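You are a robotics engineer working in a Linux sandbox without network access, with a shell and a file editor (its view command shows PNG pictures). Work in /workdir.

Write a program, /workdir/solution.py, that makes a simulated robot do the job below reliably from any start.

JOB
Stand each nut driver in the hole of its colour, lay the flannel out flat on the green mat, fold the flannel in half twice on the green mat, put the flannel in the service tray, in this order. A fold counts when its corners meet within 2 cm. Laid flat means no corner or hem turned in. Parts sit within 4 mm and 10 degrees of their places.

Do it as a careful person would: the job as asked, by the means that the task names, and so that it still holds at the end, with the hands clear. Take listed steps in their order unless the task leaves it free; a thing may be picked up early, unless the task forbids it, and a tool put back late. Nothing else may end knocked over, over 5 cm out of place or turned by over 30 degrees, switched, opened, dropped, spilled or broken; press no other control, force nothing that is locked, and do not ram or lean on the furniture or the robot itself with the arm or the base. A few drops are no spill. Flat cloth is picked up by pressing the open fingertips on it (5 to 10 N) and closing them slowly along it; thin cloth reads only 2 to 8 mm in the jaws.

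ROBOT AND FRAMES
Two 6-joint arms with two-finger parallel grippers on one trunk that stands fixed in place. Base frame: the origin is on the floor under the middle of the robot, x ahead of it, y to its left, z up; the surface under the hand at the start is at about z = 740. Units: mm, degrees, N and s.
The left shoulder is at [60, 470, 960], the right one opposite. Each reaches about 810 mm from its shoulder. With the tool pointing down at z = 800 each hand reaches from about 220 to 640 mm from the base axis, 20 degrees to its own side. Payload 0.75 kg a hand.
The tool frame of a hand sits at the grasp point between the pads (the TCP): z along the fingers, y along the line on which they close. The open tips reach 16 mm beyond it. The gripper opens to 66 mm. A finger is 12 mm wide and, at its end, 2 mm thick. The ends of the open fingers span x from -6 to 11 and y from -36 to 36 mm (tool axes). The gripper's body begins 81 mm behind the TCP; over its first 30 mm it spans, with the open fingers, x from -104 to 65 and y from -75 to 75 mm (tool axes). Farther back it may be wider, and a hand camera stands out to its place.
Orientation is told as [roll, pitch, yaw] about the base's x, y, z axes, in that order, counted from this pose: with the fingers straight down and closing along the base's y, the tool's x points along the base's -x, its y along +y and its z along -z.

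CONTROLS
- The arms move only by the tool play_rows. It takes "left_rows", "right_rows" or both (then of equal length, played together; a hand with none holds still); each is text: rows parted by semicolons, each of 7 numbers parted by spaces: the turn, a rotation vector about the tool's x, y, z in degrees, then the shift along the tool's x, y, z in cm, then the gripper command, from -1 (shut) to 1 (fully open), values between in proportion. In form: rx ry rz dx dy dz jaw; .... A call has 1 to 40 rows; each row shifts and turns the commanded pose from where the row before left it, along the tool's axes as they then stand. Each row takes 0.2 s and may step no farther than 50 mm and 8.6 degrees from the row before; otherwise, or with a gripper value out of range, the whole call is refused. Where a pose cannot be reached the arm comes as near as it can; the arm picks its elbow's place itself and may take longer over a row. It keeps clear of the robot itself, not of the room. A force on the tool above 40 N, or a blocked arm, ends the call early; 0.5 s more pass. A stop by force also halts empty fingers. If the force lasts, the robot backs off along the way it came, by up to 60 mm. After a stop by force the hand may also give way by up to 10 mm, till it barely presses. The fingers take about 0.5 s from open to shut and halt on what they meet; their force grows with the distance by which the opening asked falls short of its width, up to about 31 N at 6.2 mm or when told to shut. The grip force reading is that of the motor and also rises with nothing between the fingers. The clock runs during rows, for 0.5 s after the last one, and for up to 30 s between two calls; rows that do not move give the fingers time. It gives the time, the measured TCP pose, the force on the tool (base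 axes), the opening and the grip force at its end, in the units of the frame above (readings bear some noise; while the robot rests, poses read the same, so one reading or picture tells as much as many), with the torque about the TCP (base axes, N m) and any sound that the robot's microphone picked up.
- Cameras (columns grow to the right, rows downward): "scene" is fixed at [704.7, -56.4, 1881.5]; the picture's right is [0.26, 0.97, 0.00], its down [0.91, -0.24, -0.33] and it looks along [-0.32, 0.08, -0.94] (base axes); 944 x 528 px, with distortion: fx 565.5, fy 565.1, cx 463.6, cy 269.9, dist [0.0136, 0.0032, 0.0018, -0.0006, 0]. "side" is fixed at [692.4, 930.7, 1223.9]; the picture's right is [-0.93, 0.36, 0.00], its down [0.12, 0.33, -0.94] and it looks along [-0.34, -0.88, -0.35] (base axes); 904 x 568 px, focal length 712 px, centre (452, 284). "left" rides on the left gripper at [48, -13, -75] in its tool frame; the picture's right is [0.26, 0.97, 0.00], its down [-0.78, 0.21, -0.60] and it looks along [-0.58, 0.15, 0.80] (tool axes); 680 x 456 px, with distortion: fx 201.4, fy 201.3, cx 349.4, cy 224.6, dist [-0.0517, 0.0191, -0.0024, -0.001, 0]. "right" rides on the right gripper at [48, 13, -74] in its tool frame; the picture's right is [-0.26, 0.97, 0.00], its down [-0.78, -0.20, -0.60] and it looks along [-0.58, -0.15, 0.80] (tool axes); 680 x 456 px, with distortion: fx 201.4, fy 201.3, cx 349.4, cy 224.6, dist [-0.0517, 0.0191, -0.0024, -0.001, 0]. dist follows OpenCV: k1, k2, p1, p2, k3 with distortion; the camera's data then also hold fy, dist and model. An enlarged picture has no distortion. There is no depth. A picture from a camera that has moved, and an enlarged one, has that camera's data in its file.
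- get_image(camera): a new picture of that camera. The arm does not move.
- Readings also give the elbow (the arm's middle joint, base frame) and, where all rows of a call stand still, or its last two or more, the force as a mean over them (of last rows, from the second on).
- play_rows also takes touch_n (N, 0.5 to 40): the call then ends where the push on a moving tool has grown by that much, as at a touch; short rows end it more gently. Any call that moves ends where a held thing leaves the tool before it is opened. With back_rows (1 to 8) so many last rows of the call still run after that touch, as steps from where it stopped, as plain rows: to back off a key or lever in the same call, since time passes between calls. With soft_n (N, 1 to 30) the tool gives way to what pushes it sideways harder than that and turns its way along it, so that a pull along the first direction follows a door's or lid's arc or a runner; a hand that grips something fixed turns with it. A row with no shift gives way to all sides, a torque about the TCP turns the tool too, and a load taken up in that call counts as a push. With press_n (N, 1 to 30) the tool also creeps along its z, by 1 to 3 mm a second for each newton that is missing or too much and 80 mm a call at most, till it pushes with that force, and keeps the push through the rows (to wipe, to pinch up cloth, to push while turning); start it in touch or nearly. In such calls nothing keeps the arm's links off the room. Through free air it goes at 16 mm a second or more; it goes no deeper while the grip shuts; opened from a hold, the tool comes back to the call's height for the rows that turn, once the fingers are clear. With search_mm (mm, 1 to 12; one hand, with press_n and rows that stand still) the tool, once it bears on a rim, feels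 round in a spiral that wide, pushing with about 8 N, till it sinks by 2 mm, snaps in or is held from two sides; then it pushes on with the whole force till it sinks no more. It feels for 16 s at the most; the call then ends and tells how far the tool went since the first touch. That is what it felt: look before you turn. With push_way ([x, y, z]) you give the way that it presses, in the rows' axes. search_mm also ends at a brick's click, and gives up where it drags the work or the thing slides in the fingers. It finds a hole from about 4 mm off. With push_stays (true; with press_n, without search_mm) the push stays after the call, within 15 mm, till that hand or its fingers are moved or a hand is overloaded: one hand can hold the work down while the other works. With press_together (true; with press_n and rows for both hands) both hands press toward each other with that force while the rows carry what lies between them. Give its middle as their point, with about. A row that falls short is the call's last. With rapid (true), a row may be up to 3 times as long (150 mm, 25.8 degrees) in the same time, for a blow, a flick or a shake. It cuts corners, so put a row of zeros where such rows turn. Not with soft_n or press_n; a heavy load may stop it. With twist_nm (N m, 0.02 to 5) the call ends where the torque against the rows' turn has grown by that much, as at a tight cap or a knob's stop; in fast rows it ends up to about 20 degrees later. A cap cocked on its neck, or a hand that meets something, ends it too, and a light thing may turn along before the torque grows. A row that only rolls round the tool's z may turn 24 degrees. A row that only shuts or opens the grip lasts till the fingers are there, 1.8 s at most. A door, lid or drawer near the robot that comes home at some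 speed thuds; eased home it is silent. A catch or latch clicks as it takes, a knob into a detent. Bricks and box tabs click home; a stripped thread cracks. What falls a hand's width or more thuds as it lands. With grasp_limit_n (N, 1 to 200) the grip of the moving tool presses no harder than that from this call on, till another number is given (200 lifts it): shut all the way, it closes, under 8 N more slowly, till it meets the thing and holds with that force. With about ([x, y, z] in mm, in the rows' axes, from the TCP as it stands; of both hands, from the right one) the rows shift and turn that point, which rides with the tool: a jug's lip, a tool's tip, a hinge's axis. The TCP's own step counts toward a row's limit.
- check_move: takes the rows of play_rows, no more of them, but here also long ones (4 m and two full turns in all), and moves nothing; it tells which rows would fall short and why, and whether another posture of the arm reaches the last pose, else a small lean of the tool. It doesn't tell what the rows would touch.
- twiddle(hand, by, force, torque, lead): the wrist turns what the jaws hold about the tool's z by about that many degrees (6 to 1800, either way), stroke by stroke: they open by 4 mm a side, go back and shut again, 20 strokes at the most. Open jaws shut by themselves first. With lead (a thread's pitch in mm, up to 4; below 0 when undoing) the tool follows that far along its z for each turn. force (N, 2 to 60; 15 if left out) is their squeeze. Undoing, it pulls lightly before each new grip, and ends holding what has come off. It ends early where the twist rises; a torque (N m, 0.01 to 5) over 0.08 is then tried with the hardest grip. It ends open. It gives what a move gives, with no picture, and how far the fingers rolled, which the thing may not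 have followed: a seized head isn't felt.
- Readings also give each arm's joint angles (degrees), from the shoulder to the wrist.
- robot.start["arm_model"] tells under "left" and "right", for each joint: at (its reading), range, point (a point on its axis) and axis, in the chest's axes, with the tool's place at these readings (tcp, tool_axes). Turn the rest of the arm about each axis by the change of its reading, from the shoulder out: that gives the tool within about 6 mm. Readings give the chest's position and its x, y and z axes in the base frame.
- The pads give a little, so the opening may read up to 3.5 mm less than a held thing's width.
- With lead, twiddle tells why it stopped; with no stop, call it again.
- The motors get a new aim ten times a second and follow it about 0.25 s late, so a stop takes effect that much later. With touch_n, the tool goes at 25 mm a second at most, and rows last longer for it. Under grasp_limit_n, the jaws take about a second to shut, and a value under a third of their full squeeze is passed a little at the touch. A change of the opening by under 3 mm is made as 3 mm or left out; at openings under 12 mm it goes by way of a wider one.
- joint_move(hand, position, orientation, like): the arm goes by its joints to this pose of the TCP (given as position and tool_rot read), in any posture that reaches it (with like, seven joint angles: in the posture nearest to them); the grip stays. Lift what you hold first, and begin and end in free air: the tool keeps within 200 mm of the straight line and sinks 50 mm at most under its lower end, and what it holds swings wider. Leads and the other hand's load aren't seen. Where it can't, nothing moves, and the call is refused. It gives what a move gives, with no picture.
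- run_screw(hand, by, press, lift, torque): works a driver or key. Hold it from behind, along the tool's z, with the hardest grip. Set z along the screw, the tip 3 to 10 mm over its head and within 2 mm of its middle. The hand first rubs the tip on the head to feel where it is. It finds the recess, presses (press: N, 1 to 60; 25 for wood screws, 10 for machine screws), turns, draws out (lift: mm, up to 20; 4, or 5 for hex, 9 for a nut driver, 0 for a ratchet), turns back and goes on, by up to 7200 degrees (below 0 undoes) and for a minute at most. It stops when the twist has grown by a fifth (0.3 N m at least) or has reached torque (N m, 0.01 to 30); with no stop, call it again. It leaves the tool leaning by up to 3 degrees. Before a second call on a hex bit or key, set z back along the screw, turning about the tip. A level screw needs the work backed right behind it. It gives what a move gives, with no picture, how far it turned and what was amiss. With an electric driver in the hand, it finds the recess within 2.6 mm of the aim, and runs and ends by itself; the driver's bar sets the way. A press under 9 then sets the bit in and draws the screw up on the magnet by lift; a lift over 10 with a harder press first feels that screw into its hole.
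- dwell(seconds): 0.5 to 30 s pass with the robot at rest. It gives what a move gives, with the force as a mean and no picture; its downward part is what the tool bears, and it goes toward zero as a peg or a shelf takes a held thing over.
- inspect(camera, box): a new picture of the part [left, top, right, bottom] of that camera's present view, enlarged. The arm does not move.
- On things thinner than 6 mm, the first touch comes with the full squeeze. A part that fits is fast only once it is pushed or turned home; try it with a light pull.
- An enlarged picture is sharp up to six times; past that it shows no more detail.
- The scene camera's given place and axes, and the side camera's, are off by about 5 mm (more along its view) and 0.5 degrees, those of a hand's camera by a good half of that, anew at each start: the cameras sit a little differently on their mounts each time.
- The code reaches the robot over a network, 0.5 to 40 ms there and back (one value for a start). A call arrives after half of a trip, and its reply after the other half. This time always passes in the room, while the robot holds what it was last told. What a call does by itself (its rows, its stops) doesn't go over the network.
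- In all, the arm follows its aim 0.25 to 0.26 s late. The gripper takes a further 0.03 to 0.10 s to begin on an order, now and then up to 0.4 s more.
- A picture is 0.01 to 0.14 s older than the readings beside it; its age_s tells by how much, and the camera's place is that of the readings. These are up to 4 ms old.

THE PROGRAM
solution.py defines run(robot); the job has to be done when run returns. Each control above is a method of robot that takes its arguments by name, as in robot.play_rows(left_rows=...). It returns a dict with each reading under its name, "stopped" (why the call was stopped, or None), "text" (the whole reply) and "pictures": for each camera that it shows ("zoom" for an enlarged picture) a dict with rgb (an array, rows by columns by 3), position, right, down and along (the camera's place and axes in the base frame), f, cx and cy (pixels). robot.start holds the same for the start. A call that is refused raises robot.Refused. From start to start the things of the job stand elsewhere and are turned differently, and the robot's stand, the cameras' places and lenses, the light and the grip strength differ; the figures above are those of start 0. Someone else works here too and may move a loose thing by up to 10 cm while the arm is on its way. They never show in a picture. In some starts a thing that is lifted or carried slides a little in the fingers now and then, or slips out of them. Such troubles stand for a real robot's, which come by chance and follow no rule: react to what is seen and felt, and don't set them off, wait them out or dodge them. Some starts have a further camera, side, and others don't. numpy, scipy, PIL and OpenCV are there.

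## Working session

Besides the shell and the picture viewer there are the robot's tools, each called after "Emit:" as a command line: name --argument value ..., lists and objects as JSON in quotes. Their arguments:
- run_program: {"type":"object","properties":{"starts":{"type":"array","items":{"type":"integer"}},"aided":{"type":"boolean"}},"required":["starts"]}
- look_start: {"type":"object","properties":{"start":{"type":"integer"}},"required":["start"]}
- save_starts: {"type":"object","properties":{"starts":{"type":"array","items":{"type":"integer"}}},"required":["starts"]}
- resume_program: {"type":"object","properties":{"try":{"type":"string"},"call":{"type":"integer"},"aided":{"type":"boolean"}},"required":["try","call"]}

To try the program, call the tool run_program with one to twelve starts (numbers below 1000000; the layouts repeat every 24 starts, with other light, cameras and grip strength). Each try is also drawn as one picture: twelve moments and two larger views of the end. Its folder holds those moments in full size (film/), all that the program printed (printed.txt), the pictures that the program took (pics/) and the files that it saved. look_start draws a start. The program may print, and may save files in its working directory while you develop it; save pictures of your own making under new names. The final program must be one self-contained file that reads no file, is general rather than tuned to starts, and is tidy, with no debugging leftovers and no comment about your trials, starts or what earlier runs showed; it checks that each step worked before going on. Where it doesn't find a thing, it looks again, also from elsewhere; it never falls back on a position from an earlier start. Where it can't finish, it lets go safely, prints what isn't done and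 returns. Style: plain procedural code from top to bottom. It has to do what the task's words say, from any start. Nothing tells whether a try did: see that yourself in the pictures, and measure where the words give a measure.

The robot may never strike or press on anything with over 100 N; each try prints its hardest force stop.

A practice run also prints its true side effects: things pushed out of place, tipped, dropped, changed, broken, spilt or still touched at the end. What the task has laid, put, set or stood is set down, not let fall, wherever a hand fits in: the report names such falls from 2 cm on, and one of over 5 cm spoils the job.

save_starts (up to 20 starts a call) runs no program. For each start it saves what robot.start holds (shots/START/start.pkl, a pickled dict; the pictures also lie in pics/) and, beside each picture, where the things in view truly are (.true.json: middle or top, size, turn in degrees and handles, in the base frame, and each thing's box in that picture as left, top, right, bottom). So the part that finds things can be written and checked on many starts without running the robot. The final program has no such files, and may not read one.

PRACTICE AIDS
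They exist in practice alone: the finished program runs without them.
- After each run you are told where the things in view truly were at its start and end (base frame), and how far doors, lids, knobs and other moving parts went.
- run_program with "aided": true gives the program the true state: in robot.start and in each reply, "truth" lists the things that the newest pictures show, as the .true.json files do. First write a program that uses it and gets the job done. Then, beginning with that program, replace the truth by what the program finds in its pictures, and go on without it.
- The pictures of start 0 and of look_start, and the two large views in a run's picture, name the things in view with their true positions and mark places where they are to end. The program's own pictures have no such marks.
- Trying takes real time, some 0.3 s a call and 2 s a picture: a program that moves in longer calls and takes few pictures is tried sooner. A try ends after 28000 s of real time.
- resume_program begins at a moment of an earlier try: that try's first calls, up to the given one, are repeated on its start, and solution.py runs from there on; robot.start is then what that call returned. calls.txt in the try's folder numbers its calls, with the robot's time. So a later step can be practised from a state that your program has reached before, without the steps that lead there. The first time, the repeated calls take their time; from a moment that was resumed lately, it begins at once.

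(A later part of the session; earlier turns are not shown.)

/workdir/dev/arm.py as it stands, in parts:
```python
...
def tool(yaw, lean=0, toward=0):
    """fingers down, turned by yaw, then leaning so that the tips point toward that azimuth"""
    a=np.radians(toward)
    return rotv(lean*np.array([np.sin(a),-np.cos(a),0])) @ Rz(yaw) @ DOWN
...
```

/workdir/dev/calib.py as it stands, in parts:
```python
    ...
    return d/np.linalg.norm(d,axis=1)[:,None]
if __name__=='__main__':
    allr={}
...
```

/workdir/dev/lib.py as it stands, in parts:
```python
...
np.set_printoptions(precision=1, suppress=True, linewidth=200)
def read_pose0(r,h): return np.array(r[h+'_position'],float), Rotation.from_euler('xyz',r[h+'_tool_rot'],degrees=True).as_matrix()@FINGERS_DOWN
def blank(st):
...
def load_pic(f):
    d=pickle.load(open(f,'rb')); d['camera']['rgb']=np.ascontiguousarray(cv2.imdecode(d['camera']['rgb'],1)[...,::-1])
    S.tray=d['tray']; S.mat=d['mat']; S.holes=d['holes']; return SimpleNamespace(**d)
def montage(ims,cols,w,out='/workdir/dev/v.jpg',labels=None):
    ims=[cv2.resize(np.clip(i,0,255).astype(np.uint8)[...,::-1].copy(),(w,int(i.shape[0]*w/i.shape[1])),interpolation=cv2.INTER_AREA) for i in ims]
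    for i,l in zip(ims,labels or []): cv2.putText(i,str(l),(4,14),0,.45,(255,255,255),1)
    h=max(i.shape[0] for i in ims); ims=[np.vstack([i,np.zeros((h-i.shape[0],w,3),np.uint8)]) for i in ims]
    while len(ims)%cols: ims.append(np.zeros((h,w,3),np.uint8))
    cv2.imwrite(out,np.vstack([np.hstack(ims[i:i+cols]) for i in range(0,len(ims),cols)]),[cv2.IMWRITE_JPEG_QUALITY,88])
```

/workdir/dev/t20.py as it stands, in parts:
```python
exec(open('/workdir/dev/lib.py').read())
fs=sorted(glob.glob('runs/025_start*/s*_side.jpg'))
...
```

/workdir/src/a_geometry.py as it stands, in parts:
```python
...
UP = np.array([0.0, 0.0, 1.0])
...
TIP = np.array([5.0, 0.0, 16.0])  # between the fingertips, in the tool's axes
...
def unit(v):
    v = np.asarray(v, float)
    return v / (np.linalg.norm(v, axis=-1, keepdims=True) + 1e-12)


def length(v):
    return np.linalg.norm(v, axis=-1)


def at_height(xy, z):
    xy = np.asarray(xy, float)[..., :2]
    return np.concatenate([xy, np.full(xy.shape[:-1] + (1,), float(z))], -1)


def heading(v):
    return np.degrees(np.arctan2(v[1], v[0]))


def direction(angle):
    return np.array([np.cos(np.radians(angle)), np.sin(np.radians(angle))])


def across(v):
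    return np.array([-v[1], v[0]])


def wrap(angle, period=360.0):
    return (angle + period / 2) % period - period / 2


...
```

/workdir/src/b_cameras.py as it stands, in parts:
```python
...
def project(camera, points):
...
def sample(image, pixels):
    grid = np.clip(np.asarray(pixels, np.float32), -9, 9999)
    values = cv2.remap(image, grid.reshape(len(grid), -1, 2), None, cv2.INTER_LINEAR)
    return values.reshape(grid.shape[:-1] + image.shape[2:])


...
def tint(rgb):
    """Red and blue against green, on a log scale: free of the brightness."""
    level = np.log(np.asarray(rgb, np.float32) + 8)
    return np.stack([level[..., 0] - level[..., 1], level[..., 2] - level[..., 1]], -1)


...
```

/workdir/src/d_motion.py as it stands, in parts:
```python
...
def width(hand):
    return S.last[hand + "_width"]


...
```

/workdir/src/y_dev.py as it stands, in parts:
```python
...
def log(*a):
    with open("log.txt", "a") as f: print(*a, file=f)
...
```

```bash
cd /workdir; tail -3 runs/030_start14/log.txt | cut -c1-250; grep -A1 "stopped in row" runs/030_start3/log.txt | cut -c1-500; cat > dev/t21.py <<'E'
exec(open('/workdir/dev/lib.py').read())
def upright(camera, axis, ztop, zlow, half=130, cell=1.0):
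    side = at_height(across(unit(axis[:2] - camera["position"][:2])), 0)
    us, zs = np.arange(half, -half, -cell), np.arange(ztop, zlow, -cell)
    places = at_height(axis, 0) + us[None, :, None] * side + zs[:, None, None] * UP
    return sample(camera["rgb"], project(camera, places)), places
def pairs(s):
    ds=[load_pic(f) for f in sorted(glob.glob(f'/workdir/runs/030_start{s}/c*_left.pkl'))]
    ds=[d for d in ds if d.held]
    return [sorted(ds[i:i+2],key=lambda d:d.camera['position'][2]) for i in range(0,len(ds)-1,2)]
def mark(im,d,axis,ztop,half=130):
    cam=d.camera; n = unit(at_height(axis - cam["position"], 0))
    for k, p in enumerate(d.held['corners']):
        v = p - cam["position"]; hit = cam["position"] + v * ((axis - cam["position"]) @ n) / (v @ n)
        px = (int(half - (hit - axis)[:2] @ across(n[:2])), int(ztop - hit[2]))
        cv2.circle(im, px, 4, (0, 255, 255), 1); cv2.putText(im, "%d:%d" % (k, (p - axis) @ n), (px[0] + 5, px[1] + 12), 0, 0.45, (0, 255, 255), 1)
if __name__=='__main__':
    ims=[]
    for s,k in eval(sys.argv[1]):
        for lo,hi in pairs(s)[9*k:9*k+9]:
            axis=lo.tool['right'][0]; im=np.ascontiguousarray(upright(lo.camera,axis,1100,830)[0]); mark(im,lo,axis,1100); ims.append(im)
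    montage(ims,9,210)
E
python3 dev/t21.py "[(3,0),(7,0),(7,1),(10,0),(1,1),(5,0)]"
```

```text
HELD pinch True 1.7
spot [333.6 -79.4] [ -50. -100.] 476.9373522599021 613.717985070285
[ 132   90.6] n25  | r [ 332.5  -78.2 1321. ] e[-1.1  1.2  1. ] q[  55    9   35    0   86 -154] F[ 0  0 -5] w0.0 g15 
[ 116   80.3] n8 {'press_n': 7.0} | r [ 478.  -165.7  744.8] e[1.3 2.9 2.8] q[36 47 74  2 56 15] F[1 1 1] w12.2 g0 stopped in row 6 (right hand): the held thing left the tool; the commanded pose is now the measured one
      TEXT right joints allow a turn about the tool's z of: [160.0, -190.0] stopped in row 6 (right hand): the held thing left the tool; the commanded pose is now the measured one
grip right [ 476.7 -168.7] yaw 19 lean 0 at [ 478.  -165.7  744.8] w 12.2 g 0.2
```

View /workdir/dev/v.jpg

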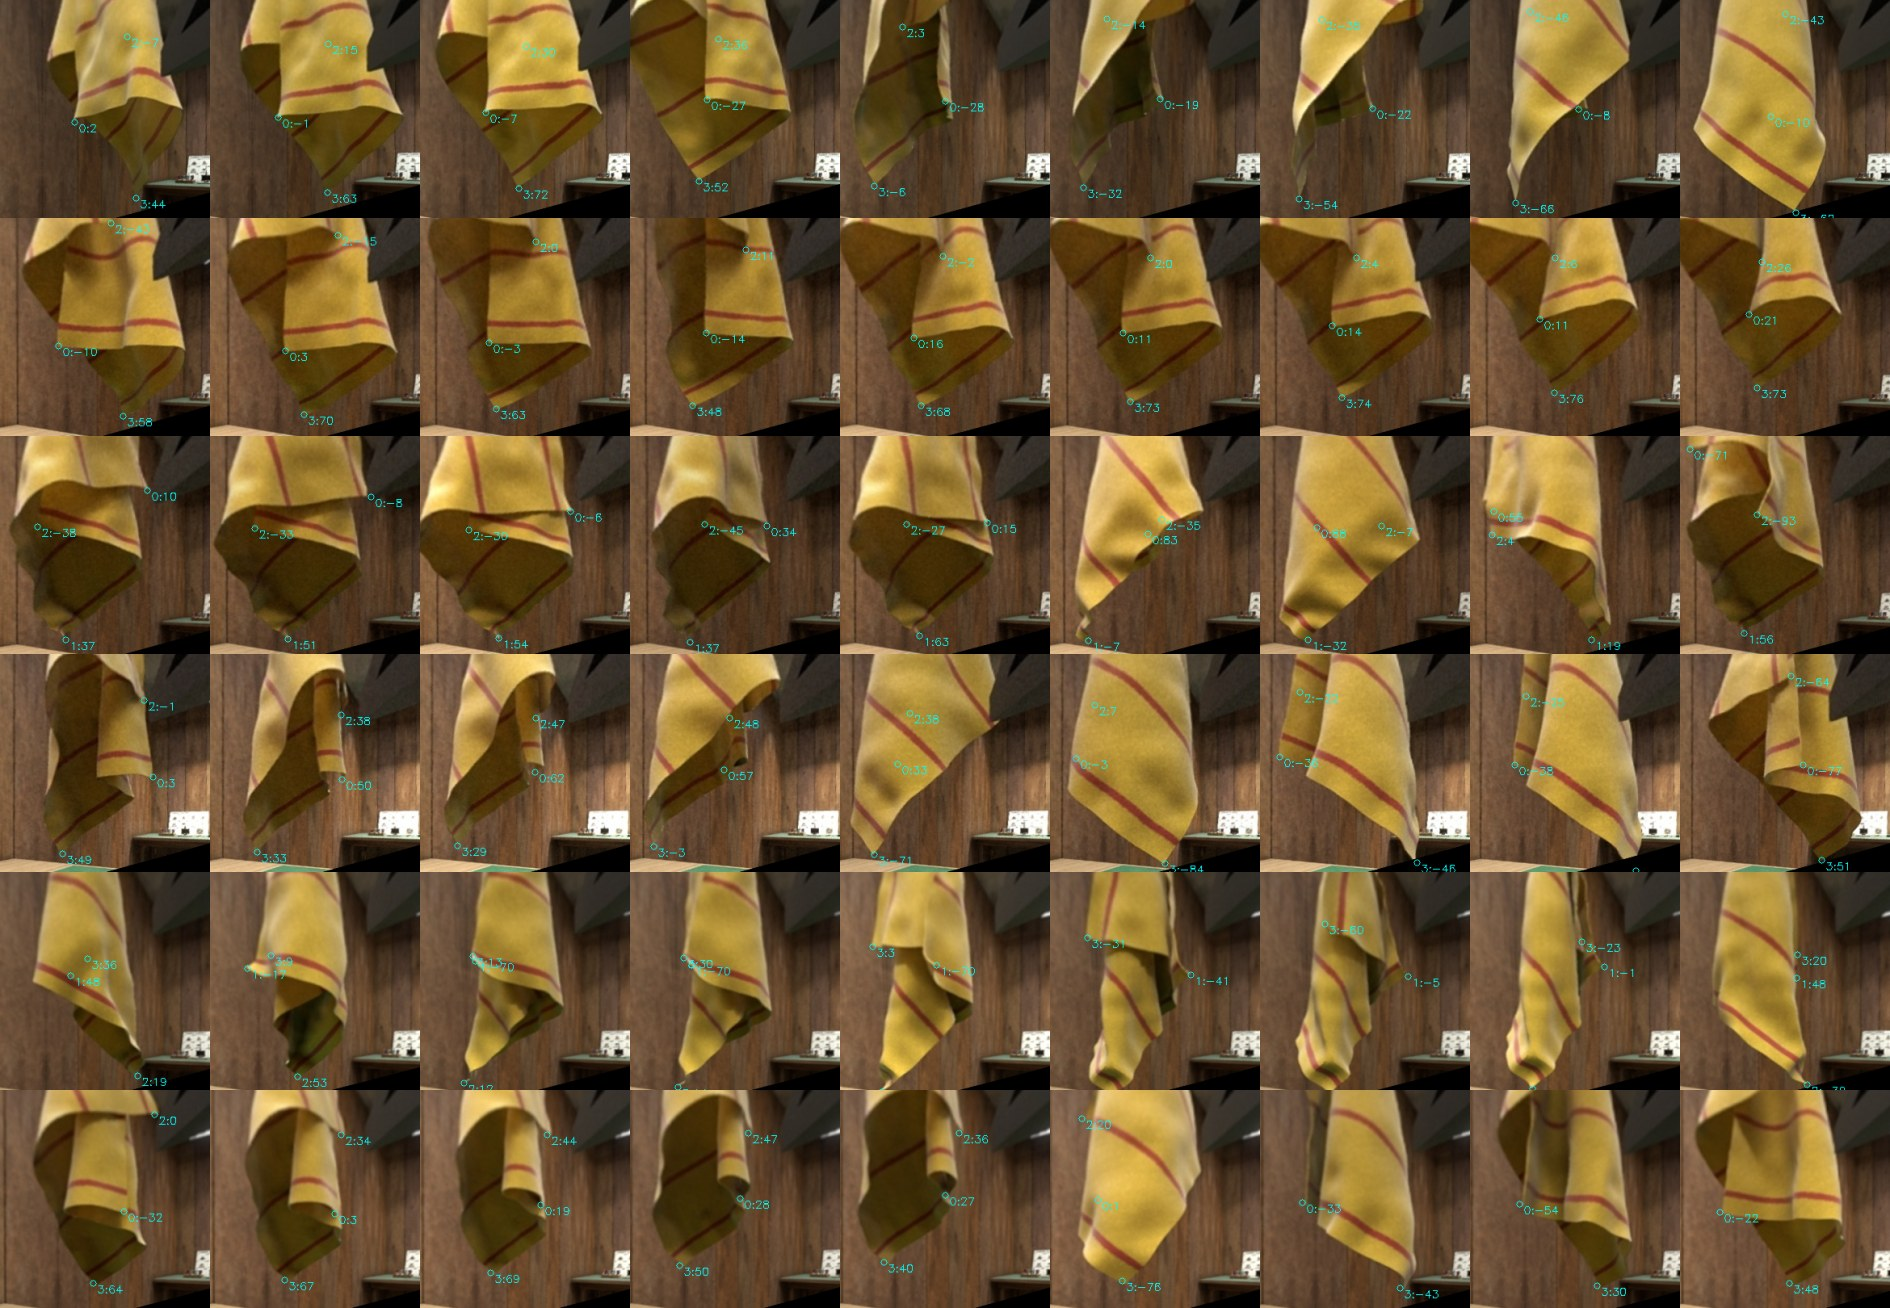

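```bash
cd /workdir
cat > src/h2_hanging_sight.py <<'E'


# ---------------------------------------------------------------- seeing the hanging flannel

def upright_view(camera, top, facing):
    """The picture laid on an upright plane under a place: colours and places, indexed by depth and width."""
    depths, widths = np.arange(210.0, 470.0), np.arange(-130.0, 130.0)
    places = top - depths[:, None, None] * UP + widths[:, None] * at_height(direction(facing - 90), 0)
    return cv2.GaussianBlur(sample(camera["rgb"].astype(np.float32), project(camera, places)), (0, 0), 1.5, sigmaY=0.8), places


def level_stripes(view):
    """Each red stripe that runs across a view between yellow cloth, as its row in every column or nan."""
    red, blue = np.moveaxis(tint(view), -1, 0)
    yellow = blue < 0.62 * np.percentile(blue, 4)
    beside = lambda layer: (np.roll(layer, 9, 0), np.roll(layer, -9, 0))
    ridge = (red - np.maximum(*beside(red))) * np.minimum(*beside(yellow))
    labels, count = ndimage.label(ridge > 0.16)
    stripes = []
    for label in range(1, count + 1):
        weights = (ridge - 0.15) * (labels == label)
        thickness = (weights > 0).sum(0)
        rows = np.arange(len(view)) @ weights / (weights.sum(0) + 1e-9)
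        rows[(thickness < 3) | (thickness > 14)] = np.nan
        if np.isfinite(rows).sum() >= 22:
            stripes.append(rows)
    return stripes


def hem_contrast(view, rows):
    """How sharply the picture changes a hem's width below a stripe, in each column."""
    below = np.nan_to_num(rows)[:, None] + np.arange(8, 28)
    levels = np.log(sample(view, np.stack([np.broadcast_to(np.arange(len(rows))[:, None], below.shape), below], -1)) + 8)
    return np.abs(levels[:, 5:] - levels[:, :-5]).max((1, 2))


def crossing(origins, rays):
    """The points nearest to pairs of sight lines."""
    gap, cosine = origins[1] - origins[0], np.sum(rays[0] * rays[1], -1)
    return origins[0] + rays[0] * ((rays[0] @ gap - cosine * (rays[1] @ gap)) / (1 - cosine ** 2))[:, None]


def hem_spots(cameras, top, facing):
    """Spots on the stripe of a hem that hangs level before two cameras, one above the other."""
    views, places = zip(*(upright_view(camera, top, facing) for camera in cameras))
    eyes, others, spots = [camera["position"] for camera in cameras], level_stripes(views[1]), []
    for rows in level_stripes(views[0]):
        curves = []
        for other in others:
            shared = np.flatnonzero(np.isfinite(rows + other))
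            overlap = len(shared) / np.sum(np.isfinite(rows) | np.isfinite(other))
            if len(shared) >= 22 and overlap > 0.4:
                rays = [unit(places[0][0, shared] - found[shared, None] * UP - eye) for found, eye in zip((rows, other), eyes)]
                curve = ndimage.gaussian_filter1d(crossing(eyes, rays), 2.0, 0, mode="nearest")
                if np.median(length((curve - top)[:, :2])) < 125:
                    curves.append((overlap, shared, curve))
        if curves:
            _, shared, curve = max(curves, key=lambda match: match[0])
            contrast = hem_contrast(views[0], rows)[shared]
            for i in range(10, len(curve) - 10, 3):
                around = slice(max(0, i - 16), i + 17)
                way = unit(curve[around][-3:].mean(0) - curve[around][:3].mean(0))
                spots.append(SimpleNamespace(place=curve[i], depth=length(curve[i] - top), contrast=np.median(contrast[around]),
                                             slope=abs(np.degrees(np.arcsin(way @ unit(curve[i] - top)))),
                                             slant=wrap(heading(way) - facing + 90), margin=min(i, len(curve) - i)))
    return spots
E
cat > dev/t22.py <<'E'
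exec(open('/workdir/dev/t21.py').read().split("if __name__")[0])
ims=[]
for s,k in eval(sys.argv[1]):
    for lo,hi in pairs(s)[9*k:9*k+9]:
        top=lo.tool['right'][0]+lo.tool['right'][1]@TIP; facing=heading(top-lo.camera['position'])
        spots=hem_spots([lo.camera,hi.camera],top,facing)
        im,pl=upright_view(lo.camera,top,facing); im=np.ascontiguousarray(im)
        C=lo.held['corners']; held=np.argmax(C[:,2]); D=C[[1,0,3,2][held]] if 0 else C[np.argsort(C[:,2])[1]]
        mark(im,lo,top,top[2]-210)
        n=at_height(direction(facing),0); eye=lo.camera['position']
        good=[p for p in spots if p.slope<18 and abs(p.slant)<40 and p.contrast>0.2 and 270<p.depth<400]
        for p in spots:
            v=p.place-eye; hit=eye+v*((top-eye)@n)/(v@n); px=(int(130+(hit-top)[:2]@direction(facing-90)),int(top[2]-210-hit[2]))
            cv2.circle(im,px,1,(0,255,0) if any(p is g for g in good) else (0,0,255) if p.slope>=18 else (255,255,255) if abs(p.slant)>=40 else (255,0,255),-1)
        if good:
            b=min(good,key=lambda p:p.depth+p.slope+0.2*abs(p.slant))
            v=b.place-eye; hit=eye+v*((top-eye)@n)/(v@n); px=(int(130+(hit-top)[:2]@direction(facing-90)),int(top[2]-210-hit[2]))
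            cv2.circle(im,px,6,(255,255,255),1)
            cv2.putText(im,"s%.0f d%.0f sl%.0f a%.0f c%.1f f%.0f"%(length(b.place-D),b.depth,b.slope,b.slant,b.contrast,(b.place-top)@n),(2,250),0,.45,(255,255,255),1)
        ims.append(im)
montage(ims,9,210)
E
python3 dev/t22.py "[(3,0),(7,0),(7,1),(10,0),(1,1),(5,0)]"
```

```text
Traceback (most recent call last):
  File "/workdir/dev/t22.py", line 6, in <module>
    spots=hem_spots([lo.camera,hi.camera],top,facing)
          ^^^^^^^^^
NameError: name 'hem_spots' is not defined
```

View /workdir/dev/v.jpg

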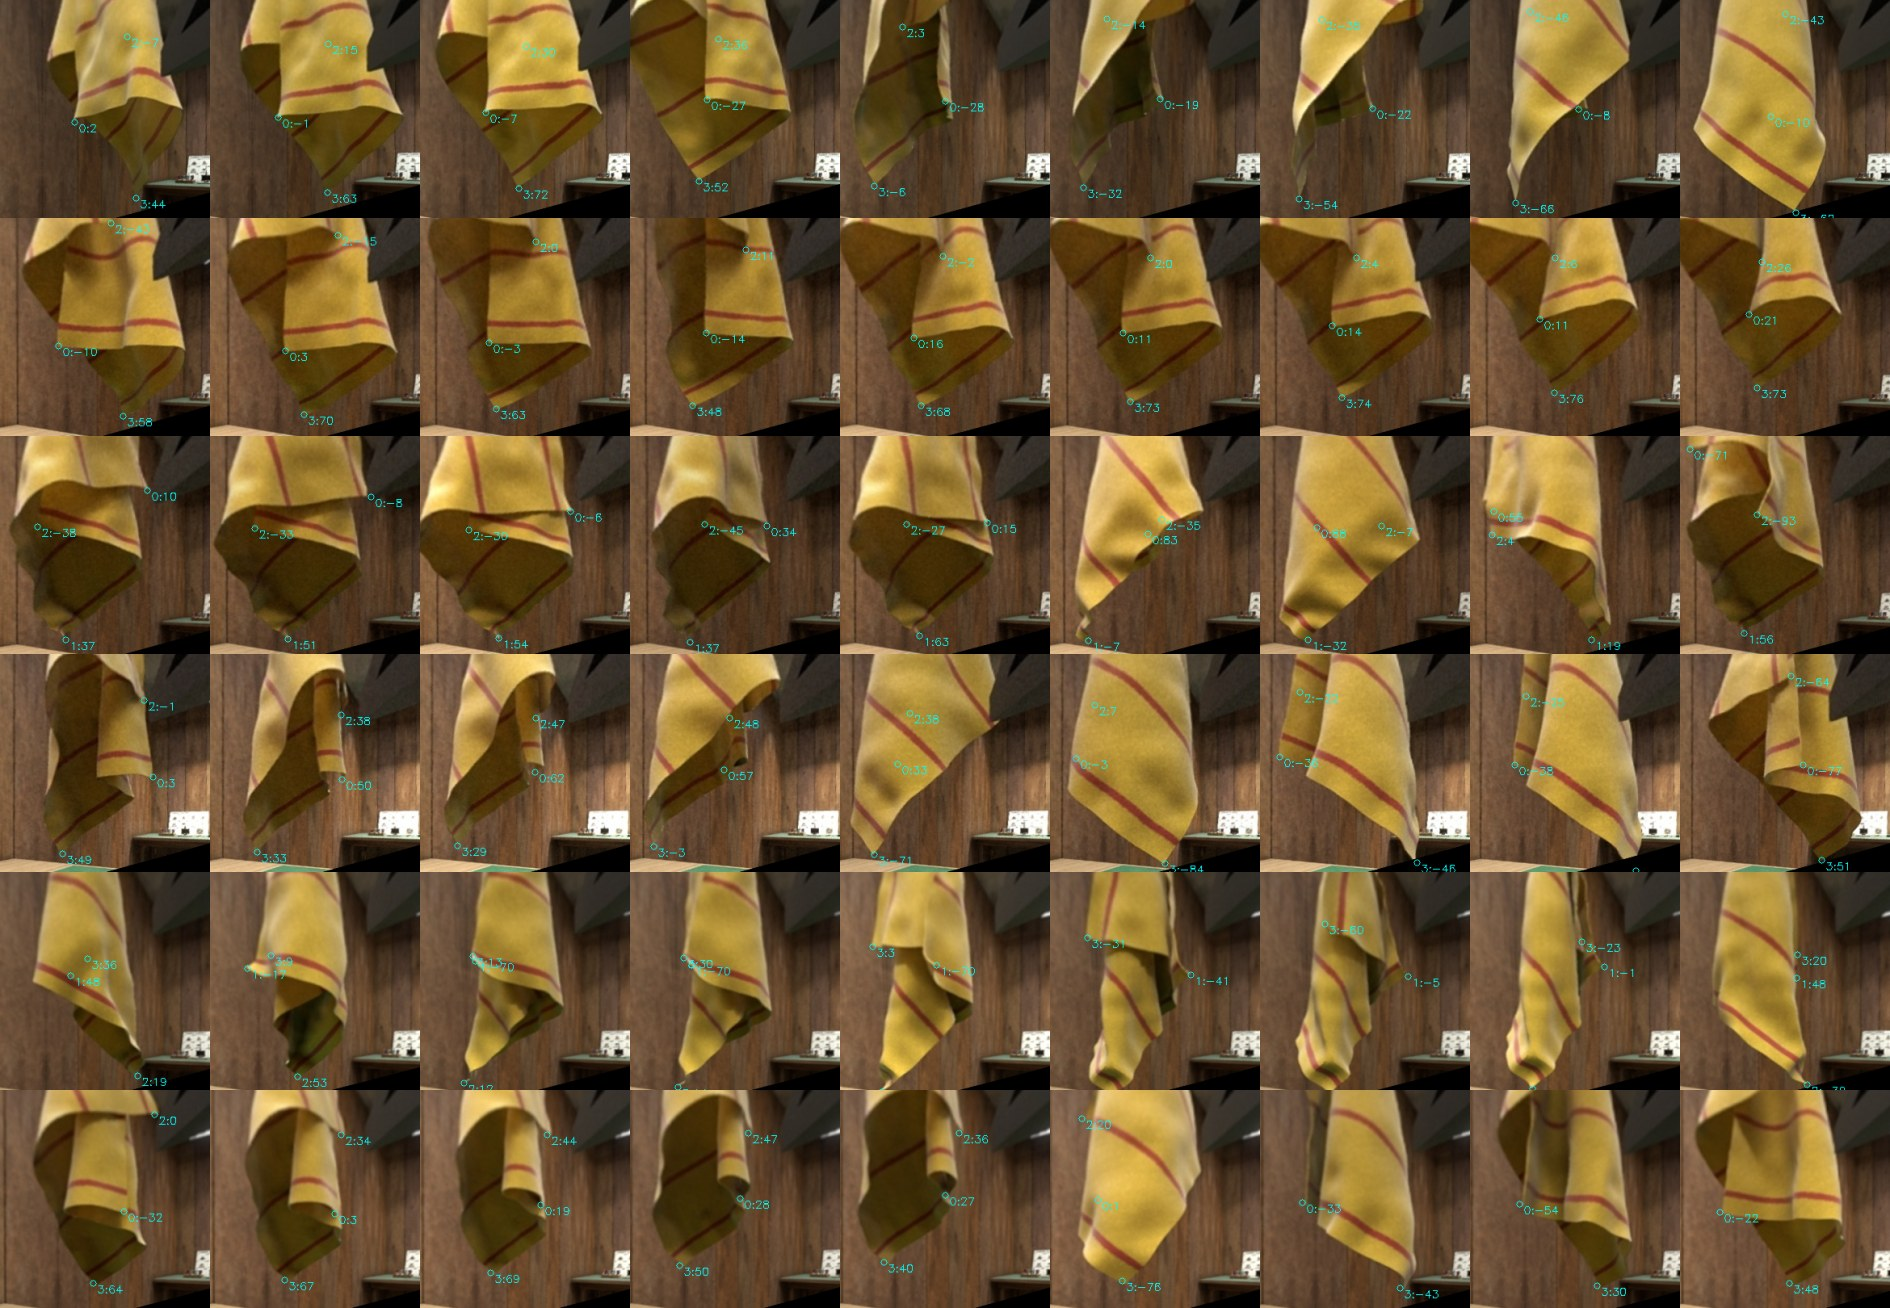

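```bash
cd /workdir; mv src/j_spreading.py src/k_spreading.py; mv src/i_cloth_moves.py src/j_cloth_moves.py; mv src/h2_hanging_sight.py src/i_hanging_sight.py; cat dev/build.py | head -20; sed -i '1a import os; os.path.exists("/workdir/dev/v.jpg") and os.remove("/workdir/dev/v.jpg")' dev/lib.py; python3 dev/t22.py "[(3,0),(7,0),(7,1),(10,0),(1,1),(5,0)]"
```

```text
import glob,sys,re
# build.py [main.py] -> dev build ; build.py final -> final build
final=len(sys.argv)>1 and sys.argv[1]=='final'
main='/workdir/src/z_run.py' if final or len(sys.argv)<2 else sys.argv[1]
out=''
for f in sorted(glob.glob('/workdir/src/[a-y]_*.py'))+[main]:
    t=open(f).read()
    if final:
        if t.startswith('#DEVFILE'): continue
        t=''.join(l for l in t.splitlines(True) if not l.rstrip().endswith('# DEV'))
    out+=t
out=out.rstrip()+'\n'
compile(out,'solution.py','exec'); open('/workdir/solution.py','w').write(out); print(len(out.splitlines()),'lines')
```

View /workdir/dev/v.jpg

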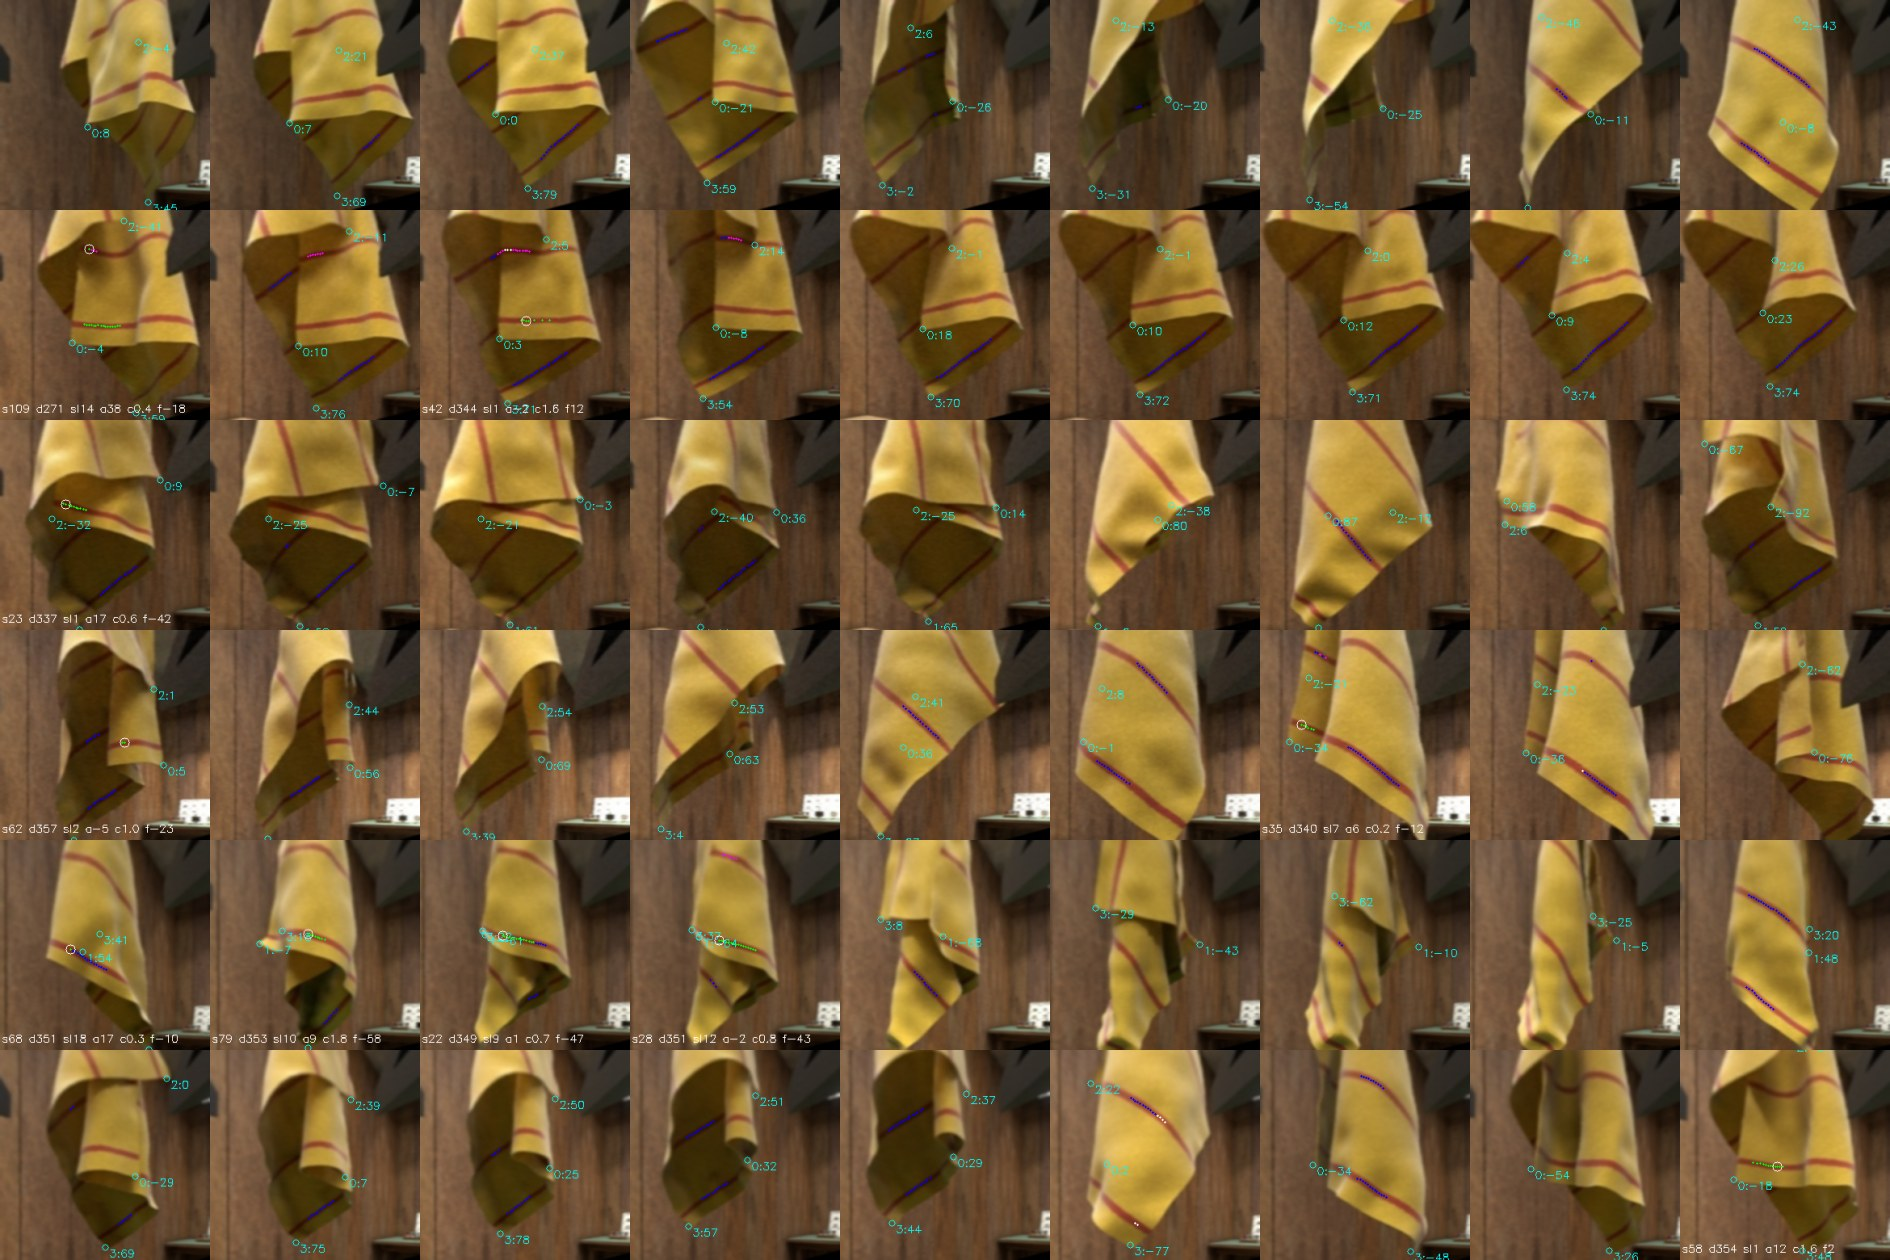

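```bash
cd /workdir; python3 - <<'E'
import re
p='src/i_hanging_sight.py'; t=open(p).read()
t=t.replace('''    red, blue = np.moveaxis(tint(view), -1, 0)
    yellow = blue < 0.62 * np.percentile(blue, 4)
    beside = lambda layer: (np.roll(layer, 9, 0), np.roll(layer, -9, 0))
    ridge = (red - np.maximum(*beside(red))) * np.minimum(*beside(yellow))
    labels, count = ndimage.label(ridge > 0.16)
''','''    red, green, blue = np.moveaxis(view, -1, 0)
    hue = (green - blue) / np.maximum(red - blue, 0.3 * red + 3)
    beside = np.minimum(np.roll(hue, 9, 0), np.roll(hue, -9, 0))
    ridge = (beside - hue) * (beside > 0.5) * (red > blue + 8)
    labels, count = ndimage.label(ridge > 0.16)
''')
open(p,'w').write(t)
E
python3 dev/t22.py "[(3,0),(7,0),(7,1),(10,0),(1,1),(5,0),(1,0),(3,1)]"
```

```text
(no output)
```

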